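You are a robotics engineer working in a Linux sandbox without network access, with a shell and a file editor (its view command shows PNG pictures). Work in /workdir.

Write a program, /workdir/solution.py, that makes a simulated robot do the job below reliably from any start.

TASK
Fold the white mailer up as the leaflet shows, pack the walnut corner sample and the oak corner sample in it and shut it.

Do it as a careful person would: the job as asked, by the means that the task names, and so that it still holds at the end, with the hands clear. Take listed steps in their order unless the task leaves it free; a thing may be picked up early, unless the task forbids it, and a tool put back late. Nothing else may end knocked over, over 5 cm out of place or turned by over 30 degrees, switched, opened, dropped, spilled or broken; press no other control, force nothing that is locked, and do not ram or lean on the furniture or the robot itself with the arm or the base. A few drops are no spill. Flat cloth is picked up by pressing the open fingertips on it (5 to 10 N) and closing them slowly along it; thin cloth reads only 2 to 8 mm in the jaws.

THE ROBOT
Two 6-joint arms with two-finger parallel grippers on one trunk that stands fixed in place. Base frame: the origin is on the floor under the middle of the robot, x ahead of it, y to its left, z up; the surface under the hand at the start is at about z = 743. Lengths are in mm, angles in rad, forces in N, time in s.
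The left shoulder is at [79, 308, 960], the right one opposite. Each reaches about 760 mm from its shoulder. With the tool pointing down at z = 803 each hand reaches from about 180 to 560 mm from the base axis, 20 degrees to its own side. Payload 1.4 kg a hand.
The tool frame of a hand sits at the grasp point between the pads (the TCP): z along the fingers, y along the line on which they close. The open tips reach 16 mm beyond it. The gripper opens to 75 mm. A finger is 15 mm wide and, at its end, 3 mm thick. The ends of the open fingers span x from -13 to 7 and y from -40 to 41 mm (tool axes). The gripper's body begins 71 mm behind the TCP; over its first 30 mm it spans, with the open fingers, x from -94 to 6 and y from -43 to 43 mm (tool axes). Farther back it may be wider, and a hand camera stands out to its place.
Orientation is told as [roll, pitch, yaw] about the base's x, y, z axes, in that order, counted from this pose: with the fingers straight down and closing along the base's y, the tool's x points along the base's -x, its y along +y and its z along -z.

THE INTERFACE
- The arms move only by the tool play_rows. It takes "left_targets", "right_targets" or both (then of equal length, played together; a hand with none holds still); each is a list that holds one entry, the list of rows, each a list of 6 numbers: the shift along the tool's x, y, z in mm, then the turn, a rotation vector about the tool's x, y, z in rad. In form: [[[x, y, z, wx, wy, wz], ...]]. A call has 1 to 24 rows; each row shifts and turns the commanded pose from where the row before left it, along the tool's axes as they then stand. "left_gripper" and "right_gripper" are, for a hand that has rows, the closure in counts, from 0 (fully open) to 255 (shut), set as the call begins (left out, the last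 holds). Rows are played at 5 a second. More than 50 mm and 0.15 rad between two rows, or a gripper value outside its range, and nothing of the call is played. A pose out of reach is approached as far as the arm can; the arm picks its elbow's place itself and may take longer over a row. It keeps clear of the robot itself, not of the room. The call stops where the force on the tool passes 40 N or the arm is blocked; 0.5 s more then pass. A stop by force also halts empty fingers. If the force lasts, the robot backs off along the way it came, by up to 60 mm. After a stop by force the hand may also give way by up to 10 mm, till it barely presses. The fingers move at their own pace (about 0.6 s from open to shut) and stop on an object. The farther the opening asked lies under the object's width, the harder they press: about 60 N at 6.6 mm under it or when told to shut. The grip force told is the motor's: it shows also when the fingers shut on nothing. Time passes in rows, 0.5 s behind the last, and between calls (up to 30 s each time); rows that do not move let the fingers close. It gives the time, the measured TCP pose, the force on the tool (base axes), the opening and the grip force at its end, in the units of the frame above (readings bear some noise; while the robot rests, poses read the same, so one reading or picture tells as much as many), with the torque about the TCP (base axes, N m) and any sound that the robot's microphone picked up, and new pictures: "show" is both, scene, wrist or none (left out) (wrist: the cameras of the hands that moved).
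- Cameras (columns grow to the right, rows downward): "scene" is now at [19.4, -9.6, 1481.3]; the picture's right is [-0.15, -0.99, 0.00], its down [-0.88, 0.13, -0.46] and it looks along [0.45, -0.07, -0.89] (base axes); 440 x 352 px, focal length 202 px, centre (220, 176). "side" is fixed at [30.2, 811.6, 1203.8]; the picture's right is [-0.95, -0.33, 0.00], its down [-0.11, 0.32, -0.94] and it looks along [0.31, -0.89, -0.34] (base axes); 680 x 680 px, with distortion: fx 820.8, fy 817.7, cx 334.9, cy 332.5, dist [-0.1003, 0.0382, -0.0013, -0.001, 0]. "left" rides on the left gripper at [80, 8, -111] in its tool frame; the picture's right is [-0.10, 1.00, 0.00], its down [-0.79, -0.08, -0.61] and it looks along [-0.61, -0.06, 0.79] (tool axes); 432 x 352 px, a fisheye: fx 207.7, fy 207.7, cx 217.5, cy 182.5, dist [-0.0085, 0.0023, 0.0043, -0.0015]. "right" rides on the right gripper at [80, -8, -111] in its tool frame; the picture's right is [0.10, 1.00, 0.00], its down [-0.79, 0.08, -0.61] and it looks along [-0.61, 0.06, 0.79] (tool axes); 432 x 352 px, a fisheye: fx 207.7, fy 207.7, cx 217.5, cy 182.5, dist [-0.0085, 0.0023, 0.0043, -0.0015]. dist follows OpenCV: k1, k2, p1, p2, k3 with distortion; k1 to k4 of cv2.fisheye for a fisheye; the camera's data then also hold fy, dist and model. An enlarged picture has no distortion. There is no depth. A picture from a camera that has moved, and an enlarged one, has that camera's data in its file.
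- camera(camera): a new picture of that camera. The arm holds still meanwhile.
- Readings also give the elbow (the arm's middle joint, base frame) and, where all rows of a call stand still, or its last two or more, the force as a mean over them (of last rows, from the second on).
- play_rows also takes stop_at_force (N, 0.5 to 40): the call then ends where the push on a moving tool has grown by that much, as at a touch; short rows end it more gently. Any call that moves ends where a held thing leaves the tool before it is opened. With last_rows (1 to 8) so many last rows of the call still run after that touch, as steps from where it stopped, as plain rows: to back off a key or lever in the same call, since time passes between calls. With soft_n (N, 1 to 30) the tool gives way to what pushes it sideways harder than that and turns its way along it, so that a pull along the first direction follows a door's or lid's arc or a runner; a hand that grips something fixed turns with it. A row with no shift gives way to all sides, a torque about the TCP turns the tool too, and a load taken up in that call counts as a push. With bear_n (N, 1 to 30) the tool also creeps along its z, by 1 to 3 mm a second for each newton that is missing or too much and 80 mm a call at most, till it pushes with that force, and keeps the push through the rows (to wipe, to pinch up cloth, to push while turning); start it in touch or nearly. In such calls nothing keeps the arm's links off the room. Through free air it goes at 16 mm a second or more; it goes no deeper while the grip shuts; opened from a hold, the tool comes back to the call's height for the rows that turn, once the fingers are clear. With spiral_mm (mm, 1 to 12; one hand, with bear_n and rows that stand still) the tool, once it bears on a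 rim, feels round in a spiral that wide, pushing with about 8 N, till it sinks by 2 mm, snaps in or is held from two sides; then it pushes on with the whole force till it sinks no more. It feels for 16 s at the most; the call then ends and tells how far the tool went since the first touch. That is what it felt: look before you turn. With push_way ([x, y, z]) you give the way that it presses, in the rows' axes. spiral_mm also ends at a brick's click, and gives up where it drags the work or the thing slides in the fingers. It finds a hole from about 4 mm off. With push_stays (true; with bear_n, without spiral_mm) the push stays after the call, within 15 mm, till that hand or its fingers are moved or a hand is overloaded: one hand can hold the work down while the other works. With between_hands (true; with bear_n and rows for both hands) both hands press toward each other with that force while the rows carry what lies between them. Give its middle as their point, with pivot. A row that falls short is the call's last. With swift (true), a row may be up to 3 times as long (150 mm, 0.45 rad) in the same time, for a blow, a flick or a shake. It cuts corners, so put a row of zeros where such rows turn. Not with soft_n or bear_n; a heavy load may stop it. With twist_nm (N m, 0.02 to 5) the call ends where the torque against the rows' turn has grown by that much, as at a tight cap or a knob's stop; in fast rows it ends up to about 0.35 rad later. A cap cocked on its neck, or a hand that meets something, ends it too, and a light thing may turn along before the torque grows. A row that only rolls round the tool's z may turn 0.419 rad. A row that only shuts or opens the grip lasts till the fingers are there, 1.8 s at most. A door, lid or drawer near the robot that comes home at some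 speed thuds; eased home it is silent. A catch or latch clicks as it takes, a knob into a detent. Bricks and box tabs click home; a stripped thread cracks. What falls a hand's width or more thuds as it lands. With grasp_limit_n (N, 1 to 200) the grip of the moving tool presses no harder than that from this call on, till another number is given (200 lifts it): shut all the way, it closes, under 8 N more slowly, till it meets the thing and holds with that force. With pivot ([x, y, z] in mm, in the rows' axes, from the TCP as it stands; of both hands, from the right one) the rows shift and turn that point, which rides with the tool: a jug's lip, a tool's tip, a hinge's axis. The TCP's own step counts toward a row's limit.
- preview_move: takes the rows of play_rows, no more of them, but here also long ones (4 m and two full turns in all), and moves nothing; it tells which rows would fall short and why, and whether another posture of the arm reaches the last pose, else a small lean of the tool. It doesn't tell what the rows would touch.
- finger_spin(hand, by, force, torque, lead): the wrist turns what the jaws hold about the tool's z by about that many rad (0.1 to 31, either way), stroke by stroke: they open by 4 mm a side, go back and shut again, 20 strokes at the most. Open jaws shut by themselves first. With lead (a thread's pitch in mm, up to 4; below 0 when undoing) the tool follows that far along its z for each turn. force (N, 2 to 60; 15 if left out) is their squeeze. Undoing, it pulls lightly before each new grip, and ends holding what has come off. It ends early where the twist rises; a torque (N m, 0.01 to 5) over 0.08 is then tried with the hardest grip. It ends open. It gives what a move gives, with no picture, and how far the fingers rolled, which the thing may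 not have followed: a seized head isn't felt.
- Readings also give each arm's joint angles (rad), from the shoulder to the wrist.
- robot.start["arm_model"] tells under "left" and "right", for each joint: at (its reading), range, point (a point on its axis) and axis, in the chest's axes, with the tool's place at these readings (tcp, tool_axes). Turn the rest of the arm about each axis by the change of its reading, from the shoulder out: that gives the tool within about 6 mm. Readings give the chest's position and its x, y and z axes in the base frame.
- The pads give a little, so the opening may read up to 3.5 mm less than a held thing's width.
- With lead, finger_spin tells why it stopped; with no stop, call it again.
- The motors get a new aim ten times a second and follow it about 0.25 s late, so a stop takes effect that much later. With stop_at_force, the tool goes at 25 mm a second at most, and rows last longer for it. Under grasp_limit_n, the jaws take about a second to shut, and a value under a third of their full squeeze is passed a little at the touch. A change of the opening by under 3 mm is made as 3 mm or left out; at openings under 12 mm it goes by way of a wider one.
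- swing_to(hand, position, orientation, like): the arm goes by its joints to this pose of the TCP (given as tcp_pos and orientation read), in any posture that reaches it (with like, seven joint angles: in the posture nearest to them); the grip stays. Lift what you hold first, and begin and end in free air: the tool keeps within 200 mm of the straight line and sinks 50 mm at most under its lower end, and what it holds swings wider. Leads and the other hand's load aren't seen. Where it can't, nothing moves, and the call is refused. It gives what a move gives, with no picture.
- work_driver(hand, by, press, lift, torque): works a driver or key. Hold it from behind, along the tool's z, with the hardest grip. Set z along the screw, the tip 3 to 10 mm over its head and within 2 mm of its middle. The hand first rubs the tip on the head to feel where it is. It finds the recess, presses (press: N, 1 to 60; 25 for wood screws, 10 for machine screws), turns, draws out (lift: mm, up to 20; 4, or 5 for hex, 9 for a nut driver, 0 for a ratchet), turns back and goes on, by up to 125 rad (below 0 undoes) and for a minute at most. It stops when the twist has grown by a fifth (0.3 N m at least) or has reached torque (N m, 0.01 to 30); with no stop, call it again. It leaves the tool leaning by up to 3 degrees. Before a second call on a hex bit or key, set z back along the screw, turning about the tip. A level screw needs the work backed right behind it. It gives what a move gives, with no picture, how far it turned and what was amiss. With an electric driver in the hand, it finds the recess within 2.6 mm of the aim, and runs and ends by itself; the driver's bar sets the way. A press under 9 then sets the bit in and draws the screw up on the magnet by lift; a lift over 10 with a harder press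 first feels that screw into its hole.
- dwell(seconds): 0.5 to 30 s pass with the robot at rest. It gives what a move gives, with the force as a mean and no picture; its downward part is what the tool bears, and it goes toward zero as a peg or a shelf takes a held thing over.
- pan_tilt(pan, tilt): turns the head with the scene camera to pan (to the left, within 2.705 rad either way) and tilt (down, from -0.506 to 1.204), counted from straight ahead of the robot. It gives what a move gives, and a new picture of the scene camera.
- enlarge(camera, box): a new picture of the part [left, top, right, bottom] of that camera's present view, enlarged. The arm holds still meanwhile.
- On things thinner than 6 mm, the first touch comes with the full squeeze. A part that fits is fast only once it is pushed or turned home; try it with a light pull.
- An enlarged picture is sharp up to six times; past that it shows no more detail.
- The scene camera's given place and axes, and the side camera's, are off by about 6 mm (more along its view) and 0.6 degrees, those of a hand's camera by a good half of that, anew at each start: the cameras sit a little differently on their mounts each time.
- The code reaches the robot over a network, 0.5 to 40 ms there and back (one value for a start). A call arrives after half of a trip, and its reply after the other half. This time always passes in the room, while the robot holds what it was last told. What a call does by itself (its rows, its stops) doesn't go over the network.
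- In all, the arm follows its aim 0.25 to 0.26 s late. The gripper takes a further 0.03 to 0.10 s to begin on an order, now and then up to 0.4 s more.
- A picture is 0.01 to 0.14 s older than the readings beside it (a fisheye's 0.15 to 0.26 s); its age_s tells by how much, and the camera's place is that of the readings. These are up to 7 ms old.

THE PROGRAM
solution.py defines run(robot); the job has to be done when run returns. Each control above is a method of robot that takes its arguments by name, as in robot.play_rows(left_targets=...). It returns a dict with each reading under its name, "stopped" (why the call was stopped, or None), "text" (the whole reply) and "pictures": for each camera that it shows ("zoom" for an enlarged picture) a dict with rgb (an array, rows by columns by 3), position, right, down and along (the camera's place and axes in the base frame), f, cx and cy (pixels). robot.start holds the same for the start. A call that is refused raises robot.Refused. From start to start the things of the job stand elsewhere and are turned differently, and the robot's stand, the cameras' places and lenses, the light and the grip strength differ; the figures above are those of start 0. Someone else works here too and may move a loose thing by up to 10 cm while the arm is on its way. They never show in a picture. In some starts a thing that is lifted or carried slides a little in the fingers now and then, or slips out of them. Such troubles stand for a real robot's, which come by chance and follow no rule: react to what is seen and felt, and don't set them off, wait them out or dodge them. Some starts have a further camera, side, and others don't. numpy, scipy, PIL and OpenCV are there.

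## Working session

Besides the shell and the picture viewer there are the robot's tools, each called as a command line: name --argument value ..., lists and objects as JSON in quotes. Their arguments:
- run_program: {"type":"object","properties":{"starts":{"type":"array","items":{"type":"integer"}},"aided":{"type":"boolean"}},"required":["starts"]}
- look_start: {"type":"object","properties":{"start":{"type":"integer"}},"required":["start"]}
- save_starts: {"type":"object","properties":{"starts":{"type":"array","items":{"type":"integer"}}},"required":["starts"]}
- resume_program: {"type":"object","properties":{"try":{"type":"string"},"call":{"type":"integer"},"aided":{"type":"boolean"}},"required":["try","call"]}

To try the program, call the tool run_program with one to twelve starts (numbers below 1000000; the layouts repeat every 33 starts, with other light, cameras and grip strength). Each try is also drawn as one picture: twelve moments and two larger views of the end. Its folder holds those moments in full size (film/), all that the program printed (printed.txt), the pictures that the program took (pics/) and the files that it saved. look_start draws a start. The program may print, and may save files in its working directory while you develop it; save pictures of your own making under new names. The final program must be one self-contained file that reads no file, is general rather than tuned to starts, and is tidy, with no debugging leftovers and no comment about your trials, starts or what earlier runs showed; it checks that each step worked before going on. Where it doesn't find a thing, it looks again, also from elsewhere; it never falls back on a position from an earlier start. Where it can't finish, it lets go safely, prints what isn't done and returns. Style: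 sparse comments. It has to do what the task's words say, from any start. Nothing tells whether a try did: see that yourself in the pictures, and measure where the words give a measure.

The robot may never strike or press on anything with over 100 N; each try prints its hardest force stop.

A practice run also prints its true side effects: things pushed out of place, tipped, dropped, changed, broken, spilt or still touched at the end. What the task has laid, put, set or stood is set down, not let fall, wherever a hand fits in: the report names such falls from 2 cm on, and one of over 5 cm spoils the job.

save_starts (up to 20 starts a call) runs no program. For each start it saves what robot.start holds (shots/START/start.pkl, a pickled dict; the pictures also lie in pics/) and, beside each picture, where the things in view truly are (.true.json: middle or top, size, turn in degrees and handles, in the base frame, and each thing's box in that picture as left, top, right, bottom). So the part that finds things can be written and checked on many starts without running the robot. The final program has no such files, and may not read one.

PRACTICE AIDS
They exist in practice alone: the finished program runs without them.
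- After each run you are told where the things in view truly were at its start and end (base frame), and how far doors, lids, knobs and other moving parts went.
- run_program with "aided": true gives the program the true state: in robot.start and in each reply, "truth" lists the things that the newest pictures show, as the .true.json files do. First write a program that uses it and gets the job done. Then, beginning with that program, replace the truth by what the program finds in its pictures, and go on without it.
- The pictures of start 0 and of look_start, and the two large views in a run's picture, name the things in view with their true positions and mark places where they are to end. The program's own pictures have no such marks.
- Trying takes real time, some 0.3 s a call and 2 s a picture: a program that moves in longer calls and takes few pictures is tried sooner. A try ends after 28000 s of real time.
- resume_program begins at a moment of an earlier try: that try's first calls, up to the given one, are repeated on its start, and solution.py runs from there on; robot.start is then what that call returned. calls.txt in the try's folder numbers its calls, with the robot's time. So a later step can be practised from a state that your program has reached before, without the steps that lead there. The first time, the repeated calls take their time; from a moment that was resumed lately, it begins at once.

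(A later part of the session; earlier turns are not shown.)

```bash
cd /workdir && cat src/e_arm.py src/i_job.py
```

```text
STICTION = vec(5.5, 24, 15, 12, 14, 12) / 1000
BACKLASH = vec(2.9, 1.5, 0.7, 1.6, 2.1, 1.5) / 1000
SAG = vec(0, 0, 0, 3.5, 2, 0) / 1000
STIFFNESS = vec(80, 80, 80, 10, 10, 10) * 1000
# Spread of the base's shift and turn, the joints' zeros, the camera's shift and turn, and the fading shift (mm, mrad).
SPREAD = vec(15, 15, 15, 12, 12, 12, 10, 15, 15, 60, 60, 60, 3, 3, 3, 5, 5, 5, 4, 4, 5, 25)
UNDOING = np.array([(0.22, 0, 0), (0, -0.17, -0.044), (-0.05, 0, 0)])
TIP = vec(0, 0, 16)
NO_PUSH, NO_LOAD = np.zeros(3), np.zeros((0, 3))
SLAB = (vec(-200, -470, 822), vec(160, 470, 895))


def slab_distance(points):
    return np.linalg.norm(np.maximum(0, np.maximum(SLAB[0] - points, points - SLAB[1])), axis=-1)


def gap(a, b):
    """Least distance between two sets of balls."""
    return (np.linalg.norm(a[:, None, :3] - b[None, :, :3], axis=2) - a[:, None, 3] - b[None, :, 3]).min()


def span(A, B):
    D = inverse(A) @ B
    return max(np.linalg.norm(apply(D, TIP) - TIP), 130 * np.linalg.norm(turn_vector(D[:3, :3])))


def divided(path, step):
    return [blend(A, B, t, TIP) for A, B in zip(path, path[1:])
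            for t in np.linspace(0, 1, 2 + int(span(A, B) / step))[1:]]


def shortfall(reply):
    """By how much (about mm) a row fell short."""
    return max([0] + [max(float(mm), 20 * float(angle))
                      for mm, angle in re.findall(r'short by ([\d.]+) mm and ([\d.]+) rad', reply['text'])])


def hand_skin(opening):
    """Points on the fingers and on the palm, in the tool's axes."""
    points = [(x, y, z) for x in np.linspace(-94, 8, 9) for y in np.linspace(-43, 43, 8) for z in (-69, -86)]
    for back in range(0, 81, 10):
        thick, wide = np.interp(back, (0, 30, 75), (2.3, 7.5, 28)), np.interp(back, (0, 55), (7, 57))
        points += [(x, s * (opening / 2 + y), 16 - back) for x in np.linspace(-wide, 6, 2 + back // 15)
                   for y in (0, thick) for s in (1, -1)]
    return np.array(points)


def arm_balls(hand, T, j, opening):
    """The hand without its fingertips and the forearm, as rows of x, y, z and radius."""
    wide = max(33., opening / 2 + 12)
    palm = [(x, y, -76, 12) for x in (-6, -44, -82) for y in (-wide, 0, wide)]
    balls = np.array(palm + [(-44, 0, -120, 34), (-44, 0, -166, 38), (40, 0, -115, 8), (87, 0, -115, 20)])
    _, joints, axes = chain(hand, j)
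    arm = [joints[4] + 58 * axes[4]] + [joints[3] + t * (joints[2] - joints[3]) for t in np.linspace(0, 1, 6)]
    return np.r_[np.c_[apply(T, balls[:, :3]), balls[:, 3]], np.c_[arm, [38] * 7]]


class Arm:
    """One arm: its readings, its calibration and the aim that it was last given."""

    def __init__(self, hand, reading):
        self.hand = hand
        self.errors = np.zeros(len(SPREAD))
        self.command = self.pose_in(reading)
        self.mount = None
        self.read(reading)
        self.aim, self.lead, self.push = self.joints.copy(), np.zeros(6), NO_PUSH
        self.point, self.way, self.friction = TIP, np.zeros(6), np.array([STICTION, STICTION])

    def pose_in(self, reading):
        R = Rotation.from_euler('xyz', reading[self.hand + '_orientation']).as_matrix() @ DOWN
        return frame(R, reading[self.hand + '_tcp_pos'])

    def read(self, reading):
        self.raw = self.pose_in(reading)
        self.joints = solve_joints(self.hand, self.raw)[0]
        self.opening = reading[self.hand + '_opening']
        self.force = vec(*reading[self.hand + '_force'])
        self.lag = solve_joints(self.hand, self.command)[0] - self.joints
        self.links = self.joints - BACKLASH * np.clip(1.5 * self.lag / STICTION, -1, 1)

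    def base(self, errors):
        shoulder = vec(60, 300 * SIDE[self.hand], 960)
        return nudge(frame(None, shoulder), errors[:6]) @ frame(None, -shoulder)

    def joint_errors(self, j, errors):
        """The joints' zeros, their sag, and a shift that undoes the zeros' effect but fades as the arm stretches."""
        T, points, axes = chain(self.hand, j)
        lever = np.sum(np.cross(apply(T, (-44, 0, -110)) - points, -EZ) * axes, 1)
        J = np.r_[np.cross(axes, T[:3, 3] - points).T, axes.T] + 1e-6 * np.eye(6)
        step = np.linalg.solve(J, np.r_[UNDOING @ errors[9:12] + errors[18:21], 0, 0, 0])
        step /= max(1, 1000 * np.abs(step).max() / max(40, 120 + errors[21]))
        return errors[6:12] / 1000 + SAG * np.tanh(lever / 15) + step

    def pose_at(self, j, errors=None):
        errors = self.errors if errors is None else errors
        return self.base(errors) @ forward(self.hand, j + self.joint_errors(j, errors))

    def joints_for(self, T):
        true, margin = solve_joints(self.hand, inverse(self.base(self.errors)) @ T)
        j = true
        for _ in range(8):
            j, last = true - self.joint_errors(np.maximum(j, LOW), self.errors), j
            if np.abs(j - last).max() < 0.002:
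                break
        return j, min((j - LOW).min(), (HIGH - j).min(), margin + 0.12)

    @property
    def pose(self):
        return self.pose_at(self.links)

    @property
    def goal(self):
        return self.pose_at(self.aim)

    @property
    def camera(self):
        return nudge(self.pose @ self.mount, self.errors[12:18])

    def balls(self, T, opening=None):
        base = self.base(self.errors)
        T = inverse(base) @ T
        balls = arm_balls(self.hand, T, solve_joints(self.hand, T)[0], self.opening if opening is None else opening)
        return np.c_[apply(base, balls[:, :3]), balls[:, 3]]

    def body_gap(self, j, opening=None):
        """The room that is left before the robot's guard stops the arm short of its body."""
        balls = arm_balls(self.hand, forward(self.hand, j), j, self.opening if opening is None else opening)
        return (slab_distance(balls[:, :3]) - balls[:, 3]).min() - 22

    def parts(self):
        """The arm as it stands, as sets of balls whose hulls cover it."""
        skin, balls = hand_skin(self.opening), self.balls(self.pose)
        hand = np.c_[apply(self.pose, skin), np.zeros(len(skin))]
        joints = np.c_[apply(self.base(self.errors), chain(self.hand, self.joints)[1]), [48] * 6]
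        fingers = [hand[(skin[:, 2] > -68) & (s * skin[:, 1] >= 0)] for s in (1, -1)]
        rod = np.c_[balls[[9, 12], :3], (8, 8)]
        return fingers + [hand[skin[:, 2] < -68], rod, balls[12:13], balls[9:11], balls[[10, 13]], balls[[10, 14]],
                          joints[1:3], joints[2:4]]

    def calibrate(self, views):
        """views: link angles with the camera pose that was seen there. Returns each view's miss in mm."""
        def misses(errors):
            out = []
            for j, camera in views:
                T = self.pose_at(j, errors)
                D = inverse(T) @ camera @ inverse(nudge(self.mount, errors[12:18]))
                out.append(np.r_[D[:3, 3], 200 * turn_vector(D[:3, :3])])
            return np.array(out)
        for loss in ('soft_l1', 'cauchy'):
            self.errors = least_squares(lambda e: np.r_[misses(e).ravel() / 0.7, e / SPREAD], self.errors,
                                        loss=loss, f_scale=3, x_scale=SPREAD, max_nfev=20).x
        return np.linalg.norm(misses(self.errors), axis=1)

    def commanded(self):
        """The pose to ask for so that the soft joints reach the aim and give the push."""
        T, points, axes = chain(self.hand, self.aim)
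        give = np.cross(axes, apply(T, self.point) - points) / STIFFNESS[:, None]
        for slant in (0, 0.05, 0.1, 0.15, 0.2):
            push = self.push + slant * max(0, -self.push[2]) * EX
            j = np.clip(self.aim + self.lead + give @ push, LOW + 0.005, HIGH - 0.005)
            if self.push[2] > -2 or self.body_gap(j) > -3:
                break
        return forward(self.hand, j)

    def sliding_lag(self, way):
        return np.where(way > 0, self.friction[0], -self.friction[1])

    def step_to(self, T, push):
        j = self.joints_for(T)[0]
        d = j - self.aim
        full = self.sliding_lag(d) + np.sign(d) * BACKLASH
        self.lead += (full - self.lead) * np.minimum(np.abs(d) / 0.003, 1)
        self.aim, self.push = j, push
        self.way = np.where(np.abs(d) > 0.003, np.sign(d), 0)
        return self.commanded()

    def learn_friction(self):
        for row, way in enumerate((1, -1)):
            seen = np.clip(way * self.lag, 0.2 * STICTION, 1.7 * STICTION)
            self.friction[row] += 0.4 * (seen - self.friction[row]) * (self.way == way)

    def trim(self):
        """Moves the few joints that bring the fingertip home best, and lets the others stick."""
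        T, points, axes = chain(self.hand, self.joints)
        J = np.cross(axes, apply(T, TIP) - points).T
        miss = apply(self.goal, TIP) - apply(self.pose, TIP)
        options = []
        for n in (1, 2, 3):
            for used in map(list, itertools.combinations(range(5), n)):
                d = np.zeros(6)
                d[used] = np.linalg.solve(J[:, used].T @ J[:, used] + 900 * np.eye(n), J[:, used].T @ miss)
                doubt = np.where(d * self.way > 0, 0.002, 0.003)[used] * np.linalg.norm(J[:, used], axis=0)
                skew = 60 * axes.T @ (self.links + d - self.aim)
                options.append((np.sum((J @ d - miss) ** 2) + np.sum(doubt ** 2) + np.sum(skew ** 2), d))
        d = min(options, key=lambda o: o[0])[1]
        lag = np.sign(d) * np.maximum(np.abs(self.sliding_lag(d)), np.minimum(np.sign(d) * self.lag, 2 * STICTION))
        self.lead, self.way = self.joints + d + lag - self.aim, np.sign(d)
        return self.commanded()


class Hands:
    """Moves both arms along paths of true tool poses."""

    def __init__(self, robot):
        self.robot = robot
        self.arms = {hand: Arm(hand, robot.start) for hand in SIDE}
        self.heard = ''
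        self.load = NO_LOAD
        self.astray = set()
        self.table = 750.

    def clearance(self, hand, T, opening=None):
        """How far (about mm) a pose is from the joints' limits, the robot's body and the board."""
        arm = self.arms[hand]
        (j, margin), balls = arm.joints_for(T), arm.balls(T, opening)
        return vec(200 * margin - 6, arm.body_gap(j, opening), (balls[:, 2] - balls[:, 3]).min() - self.table)

    def room(self, hand, T, opening=None):
        return self.clearance(hand, T, opening).min()

    def reachable(self, hand, T):
        """The pose itself, or the nearest one that the arm can take with its working point in the same place."""
        arm = self.arms[hand]
        if self.room(hand, T) > 2:
            return T

        def misses(j):
            P = arm.pose_at(j)
            D = inverse(T) @ P
            return np.r_[3 * (apply(D, arm.point) - arm.point), turn_vector(D[:3, :3]) * (30, 15, 30),
                         np.minimum(self.clearance(hand, P)[1:] - 4, 0)]
        low, high = LOW + 0.045, HIGH - 0.045
        fits = [least_squares(misses, np.clip(j, low + 0.01, high - 0.01), bounds=(low, high), max_nfev=25, ftol=1e-3)
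                for j in (arm.joints_for(T)[0], arm.aim)]
        best = min(fits, key=lambda fit: fit.cost)
        RELAXED(self, hand, T, arm.pose_at(best.x))
        if best.cost > 60 and not DRY:
            raise Trouble(f'a place is out of the {hand} hand\'s reach')
        return arm.pose_at(best.x)

    def take(self, reply):
        if 'left_tcp_pos' in reply:
            for arm in self.arms.values():
                arm.read(reply)
        self.heard += ' '.join(line for line in reply['text'].split('\n') if 'click' in line or 'thud' in line)
        return reply

    def within_row_limits(self, poses):
        fine = {hand: [self.arms[hand].command] for hand in poses}
        for group in zip(*poses.values()):
            starts = [fine[hand][-1] for hand in poses]
            steps = [inverse(A) @ B for A, B in zip(starts, group)]
            n = 1 + int(max(max(np.linalg.norm(D[:3, 3]) / 48, np.linalg.norm(turn_vector(D[:3, :3])) / 0.145)
                            for D in steps))
            for hand, A, B in zip(poses, starts, group):
                fine[hand] += [blend(A, B, (i + 1) / n, np.zeros(3)) for i in range(n)]
        return fine

    def send(self, poses, openings=None, **options):
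        for hand, mm in (openings or {}).items():
            options[hand + '_gripper'] = int(np.clip(round(255 * (1 - mm / 75)), 0, 255))
        while True:
            fine = self.within_row_limits(poses)
            for hand, path in fine.items():
                steps = [inverse(A) @ B for A, B in zip(path, path[1:25])]
                options[hand + '_targets'] = [[np.r_[D[:3, 3], turn_vector(D[:3, :3])].tolist() for D in steps]]
            reply = self.robot.play_rows(**options)
            stop, done = reply['stopped'] or '', len(steps)
            wanted = {hand: [arm.command] for hand, arm in self.arms.items()}
            for hand, arm in self.arms.items():
                arm.command = arm.pose_in(reply) if stop else fine[hand][done] if hand in fine else arm.command
            self.take(reply)
            self.astray = set() if stop else self.astray | set(fine) if shortfall(reply) else self.astray
            # Card that only brushes both fingers counts as held, and its leaving ends the call.
            if 'left the tool' in stop and not len(self.load):
                done = min(done, max(1, int(re.search(r'row (\d+)', stop + ' row 1').group(1)) - 1))
                left = {hand: path[done:done + 1] + path[done:] for hand, path in fine.items()}
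                poses = {hand: left.get(hand) or wanted[hand] * max(map(len, left.values())) for hand in SIDE}
            elif stop or shortfall(reply) > 1.5:
                for arm in self.arms.values():
                    arm.aim, arm.lead, arm.push = arm.joints.copy(), np.zeros(6), NO_PUSH
                raise Trouble('a move was cut short')
            else:
                poses = {hand: path[done + 1:] for hand, path in fine.items()}
                if not any(poses.values()):
                    return reply

    def renew_command(self, hand):
        """A row that fell short leaves the command unknown; a swing on the spot sets it anew."""
        arm = self.arms[hand]
        angles = Rotation.from_matrix(arm.command[:3, :3] @ DOWN).as_euler('xyz')
        try:
            self.take(self.robot.swing_to(hand=hand, position=arm.command[:3, 3].tolist(), orientation=angles.tolist()))
            self.astray.discard(hand)
        except self.robot.Refused as e:
            LOG('REFUSED', e)

    def move(self, paths, speed=60., pushes=None, openings=None, **options):
        """paths: for each hand a pose or equally many poses. pushes: the force to reach, at the end or at each pose."""
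        pushes = pushes or {}
        paths = {h: [self.arms[h].goal] + (list(p) if np.ndim(p) == 3 else [p]) for h, p in paths.items()}
        count = max([2] + [len(p) for p in paths.values()])
        for hand in {**(openings or {}), **pushes}:
            paths.setdefault(hand, [self.arms[hand].goal] * count)
        marks = []
        for k in range(count - 1):
            length = max(span(p[k], p[k + 1]) for p in paths.values())
            n = max(int(np.ceil(length / (speed / 5) - 0.01)), 3 if pushes and count == 2 else 1)
            marks += [(k, (i + 1) / n) for i in range(n)]
        poses = {}
        for hand, p in paths.items():
            arm = self.arms[hand]
            path = [self.reachable(hand, blend(p[k], p[k + 1], t, TIP)) for k, t in marks]
            push = np.asarray(pushes.get(hand, arm.push), float)
            push = np.r_[[arm.push], push] if push.ndim == 2 else np.linspace(arm.push, push, count)
            poses[hand] = [arm.step_to(T, (1 - t) * push[k] + t * push[k + 1]) for T, (k, t) in zip(path, marks)]
        return self.send(poses, openings, **options)

    def settle(self, *hands, within=1.5, tries=4):
        """In free air: brings the fingertips to their aim."""
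        self.send({h: [self.arms[h].command] for h in hands})
        for _ in range(tries):
            for h in hands:
                self.arms[h].learn_friction()
            hands = [h for h in hands if self.miss(h) > within]
            if not hands:
                break
            self.send({h: [self.arms[h].trim()] * 2 for h in hands})

    def miss(self, hand):
        arm = self.arms[hand]
        return np.linalg.norm(apply(arm.pose, TIP) - apply(arm.goal, TIP))

    def grip(self, openings, **options):
        return self.send({h: [self.arms[h].command] * 2 for h in openings}, openings, **options)

    def obstacles(self):
        return np.zeros((1, 3))

    def crowding(self, hand, poses, opening, things):
        """How much a path comes too near to the things, the other arm and the arm's own limits."""
        arm, other = self.arms[hand], self.arms[OTHER[hand]]
        skin, beside, total = np.r_[hand_skin(opening), self.load], other.balls(other.goal), 0.
        for T in poses:
            balls = arm.balls(T, opening)
            body = np.r_[np.c_[apply(T, skin), np.zeros(len(skin))], balls[9:]]
            free = (things.query(body[:, :3], distance_upper_bound=60)[0] - body[:, 3]).min()
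            total += max(0, 14 - free) ** 2 + max(0, 32 - gap(balls, beside)) ** 2 + 4 * max(0, 4 - self.room(hand, T, opening)) ** 2
        return total

    def travel(self, hand, B, over=0., opening=None, speed=200., check=None):
        """Through free air: up to the height `over`, across by the clearest of several detours, and down."""
        arm, things = self.arms[hand], cKDTree(self.obstacles())
        A, opening = arm.goal, arm.opening if opening is None else opening
        B = self.reachable(hand, B)
        if arm.push.any():
            self.move({}, pushes={hand: NO_PUSH})
        A1, B1 = (self.reachable(hand, shifted(T, EZ * max(0., over - apply(T, TIP)[2]))) for T in (A, B))
        detours = itertools.product((0, -30, -70, 40), SIDE[hand] * vec(0, 60, 140), (0, 40, 100))
        options = []
        for detour in sorted(detours, key=np.linalg.norm):
            A2, B2 = shifted(A1, detour), shifted(B1, detour)
            ja, jb = arm.joints_for(A2)[0], arm.joints_for(B2)[0]
            across = []
            for t in np.linspace(0, 1, 7):
                T = arm.pose_at(ja + t * (jb - ja))
                straight = frame(T[:3, :3], (1 - t) * A2[:3, 3] + t * B2[:3, 3])
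                across.append(straight if arm.joints_for(straight)[1] > 0 else T)
            for path in ([A1, *across[1:-1], B1], [A1, *across, B1]):
                cost = self.crowding(hand, divided(path, 18), min(opening, arm.opening), things)
                options.append((cost + 0.3 * np.linalg.norm(detour), path))
            if min(cost for cost, _ in options) < 0.3 * np.linalg.norm(detour) + 10:
                break
        cost, path = min(options, key=lambda o: o[0])
        if cost > 150: LOG('CROWDED', hand, cost, [f.name for f in traceback.extract_stack()[-4:-1]])
        if span(A, A1) > 1:
            self.move({hand: A1}, speed / 2)
        narrower = {hand: opening} if opening < arm.opening - 3 else None
        self.move({hand: path[1:]}, speed, openings=narrower, grasp_limit_n=200)
        if hand in self.astray:
            self.renew_command(hand)
        if opening > arm.opening + 3:
            self.grip({hand: opening})
        if check:
            check()
        if span(B1, B) > 1:
            self.move({hand: B}, speed / 2)


class Job(Carrier):
    """The folds in the leaflet's order, each looked at and repeated till it has worked."""

    def attempt(self, act):
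        try:
            act()
        except Trouble as trouble:
            LOG('TROUBLE', trouble, [f'{f.name}:{f.lineno}' for f in traceback.extract_tb(trouble.__traceback__)[1:]])
            self.withdraw()

    def until(self, what, done, act, tries=6, look=None, least=0):
        look = look or self.look
        for count in range(tries):
            if count >= least and done():
                return
            STAGE(self, what)
            for _ in range(3):
                if self.strayed():
                    self.attempt(self.bring_back)
                    look()
            self.attempt(act)
            look()
        if not done():
            raise Trouble(f'could not {what}')

    def strayed(self):
        if self.home is None or self.angles['lid'] > 35 or 25 < self.angles['front'] < 60:
            return False
        D = inverse(self.home) @ self.box
        return np.linalg.norm(vec(D[0, 3] / 28, D[1, 3] / 40, heading_of(D) / 7)) > 1

    def bring_back(self):
        LOG('BACK', (inverse(self.home) @ self.box)[:2, 3], heading_of(inverse(self.home) @ self.box))
        self.withdraw()
        if self.angles['front'] > 45:
            self.drag(self.home)
        else:
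            self.slide(self.route(self.home))

    def tune_arms(self):
        for hand in SIDE:
            if not (self.calibrate(hand) or self.find_blank() or self.calibrate(hand)):
                raise Trouble(f'the {hand} hand\'s camera does not show the mailer')

    def set_up(self):
        pose, share = match_blank(self.overview(), self.head, self.table)
        self.middle_y = pose[1, 3] if share > 0.5 else 0.
        self.rest()
        self.find_blank()
        self.survey()
        self.tune_arms()
        self.find_samples()
        self.arrange()

    def arrange(self):
        goal = self.work_place()
        LOG('goal', goal[:2, 3], heading_of(goal), self.awkwardness(goal), self.awkwardness(self.box))

        def well_placed():
            return np.sqrt(self.awkwardness(self.box)) < np.sqrt(self.awkwardness(goal)) + 0.8

        in_place = well_placed()
        route = [self.box] if in_place else self.route(goal)
        kept_clear = self.plan.filled([apply(route[-1], zone) for zone in LOW_ZONES])
        kept_clear |= self.plan.distance(np.max([self.blank_cover(pose) for pose in route], 0)) < 15
        self.until('put the samples aside', lambda: not self.in_the_way(kept_clear), lambda: self.park(kept_clear), 8, self.find_samples)
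        if not in_place:
            self.until('slide the mailer within reach', well_placed, lambda: self.slide(self.route(goal)), 8, self.find_blank)
            self.tune_arms()
        self.home = self.box

    def look_inside(self):
        self.look()
        self.find_samples()

    def fill(self):
        self.rest()
        self.look_inside()
        self.until('pack the samples', lambda: all(map(self.in_tray, self.samples)), self.pack, 9, self.look_inside)

    def bend(self, hand):
        return self.angles[hand + ' top'] + self.angles[hand + ' inner']

    def ears(self, hand):
        return min(self.angles[hand + ' front ear'], self.angles[hand + ' back ear'])

    def loosen_side(self, hand):
        self.pry_side(hand)
        self.angles.update({hand + ' top': 3, hand + ' inner': 18})
        self.rest(hand)

    def hold_behind_front(self):
        self.press('right', (30, -50), tool_axes(100, 45, -100), 110, 26)
        self.look()

    def loosen_front(self):
        self.hold_behind_front()
        self.pry_front()
        self.angles['front'] = 10
        self.move({'left': shifted(self.arms['left'].goal, self.way((0, 40, 20)))}, 100)

    def raise_front(self):
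        self.hold_behind_front()
        self.fold_front()
        self.angles['front'] = 80
        self.lift_off('right')

    def loosen_wing(self):
        self.pry_wing()
        self.angles['left wing'] = 12
        self.rest('left')

    def raise_back(self):
        self.stand_by('left')
        if self.angles['back'] > 28:
            self.reach_under_lid()
        else:
            self.hold_base('right')
            self.look()
            self.slip_under_lid()
            self.angles['back'] = 26
            self.loosen_back()
            self.angles['back'] = 42
        self.press('right', (-20, -163), tool_axes(0, 35, -90), 90, 24)
        self.look()
        if self.angles['back'] < 25:
            raise Trouble('the lid was not lifted')
        self.fold_back()
        self.angles['back'] = 78
        self.lift_off('right')

    def flatten_wing(self, hand):
        self.hold_base(OTHER[hand], 14)
        self.look()
        self.straighten_wing(hand)
        self.angles[hand + ' wing'] = -2

    def turn_ears(self, hand):
        self.stand_by(hand)
        self.hold_base(OTHER[hand])
        self.look()
        for wall in ('back', 'front'):
            if self.angles[f'{hand} {wall} ear'] < 60:
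                self.fold_ear(hand, wall)
                self.angles[f'{hand} {wall} ear'] = 75

    def lift_side(self, hand):
        self.arms[hand].point = TIP
        self.reach(hand, self.side_pose(hand, 255, 5, 62), 90, 0, 2)
        self.look()
        self.raise_side(hand, 0)
        self.angles.update({hand + ' outer': 90, hand + ' front ear': 90, hand + ' back ear': 90})

    def lock_left(self):
        self.stand_by('left')
        self.hold_base('right')
        self.lift_side('left')
        self.move({'left': [self.behind_side('left', t) for t in (70, 50, 35)]}, 60, {'left': NO_PUSH})
        self.angles['left outer'] = 40
        self.lift_off('right', (0, 0, 110))
        self.look()
        self.straddle_ears('right')
        self.clamp_ears('right', 62, 50, 42)
        self.angles.update(front=84, back=82)
        self.look()
        self.raise_side('left', 35)
        self.clamp_ears('right', 36, 32, 30)
        self.angles.update({'front': 88, 'back': 86, 'left outer': 90})
        self.look()
        self.straddle_side('left')
        self.roll_side('left')
        self.seat_side('left')
        self.move({}, pushes={'right': -5 * EZ})
        self.lift_off('right', (0, 0, 40))

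    def square_right_ears(self):
        self.press('left', (-10, 101, 65), tool_axes(90, 35, 90), 80, 20)
        self.spread_ears('right')
        self.lift_off('right')
        self.lift_off('left', (0, 0, 20))
        self.angles.update({'right front ear': 88, 'right back ear': 88})

    def lock_right(self):
        self.press('left', (0, 52), tool_axes(-90, 24, 120), 95, 24)
        self.lift_side('right')
        self.look()
        self.straddle_side('right')
        self.roll_side('right')
        self.stand_by('left')
        self.seat_side('right')

    def turn_wing(self, hand):
        other = OTHER[hand]
        self.stand_by(hand)
        self.back_lid(other)
        self.fold_wing(hand)
        self.free_flap(hand, hand + ' wing')
        self.angles[hand + ' wing'] = 90
        self.lean_on_base(other, 19, 4)
        self.lift_off(other, (0, 0, 85))
        self.stand_by(other)

    def fold_up(self):
        angles = self.angles
        for hand in ('right', 'left'):
            self.until(f'loosen the {hand} side', lambda: self.bend(hand) > 9, lambda: self.loosen_side(hand))
        self.until('loosen the left wing', lambda: angles['left wing'] > 7 or angles['back'] > 10, self.loosen_wing)
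        self.until('loosen the front wall', lambda: angles['front'] > 8, self.loosen_front)
        self.until('raise the front wall', lambda: angles['front'] > 68, self.raise_front)
        self.until('raise the back wall', lambda: angles['back'] > 66, self.raise_back)
        self.until('flatten the left wing', lambda: angles['left wing'] < 6, lambda: self.flatten_wing('left'), least=1)
        for hand in SIDE:
            self.until(f'turn the {hand} ears in', lambda: self.ears(hand) > 60, lambda: self.turn_ears(hand))
        self.until('lock the left side', lambda: 'left' in self.locked, self.lock_left, 3)
        with suppress(Trouble):
            self.until('square the right ears', lambda: self.ears('right') > 79, self.square_right_ears, 2, least=1)
        self.until('lock the right side', lambda: 'right' in self.locked, self.lock_right, 3)
        self.fold_wings(83)

    def fold_wings(self, least):
        for hand in ('right', 'left'):
            self.until(f'fold the {hand} wing', lambda: self.angles[hand + ' wing'] > least, lambda: self.turn_wing(hand))

    def close_lid(self):
        if self.angles['lid'] + self.angles['tuck'] < 100:
            self.fold_tuck('left')
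            self.straddle_lid('right')
            self.free_tuck('left')
        else:
            self.straddle_lid('right')
        self.shut_lid('right')
        self.rest()

    def look_at_lid(self):
        self.look()
        self.look_from_side()

    def shut(self):
        self.fold_wings(80)
        self.until('shut the lid', lambda: self.angles['lid'] > 80, self.close_lid, 3, self.look_at_lid)
        self.rest()
```

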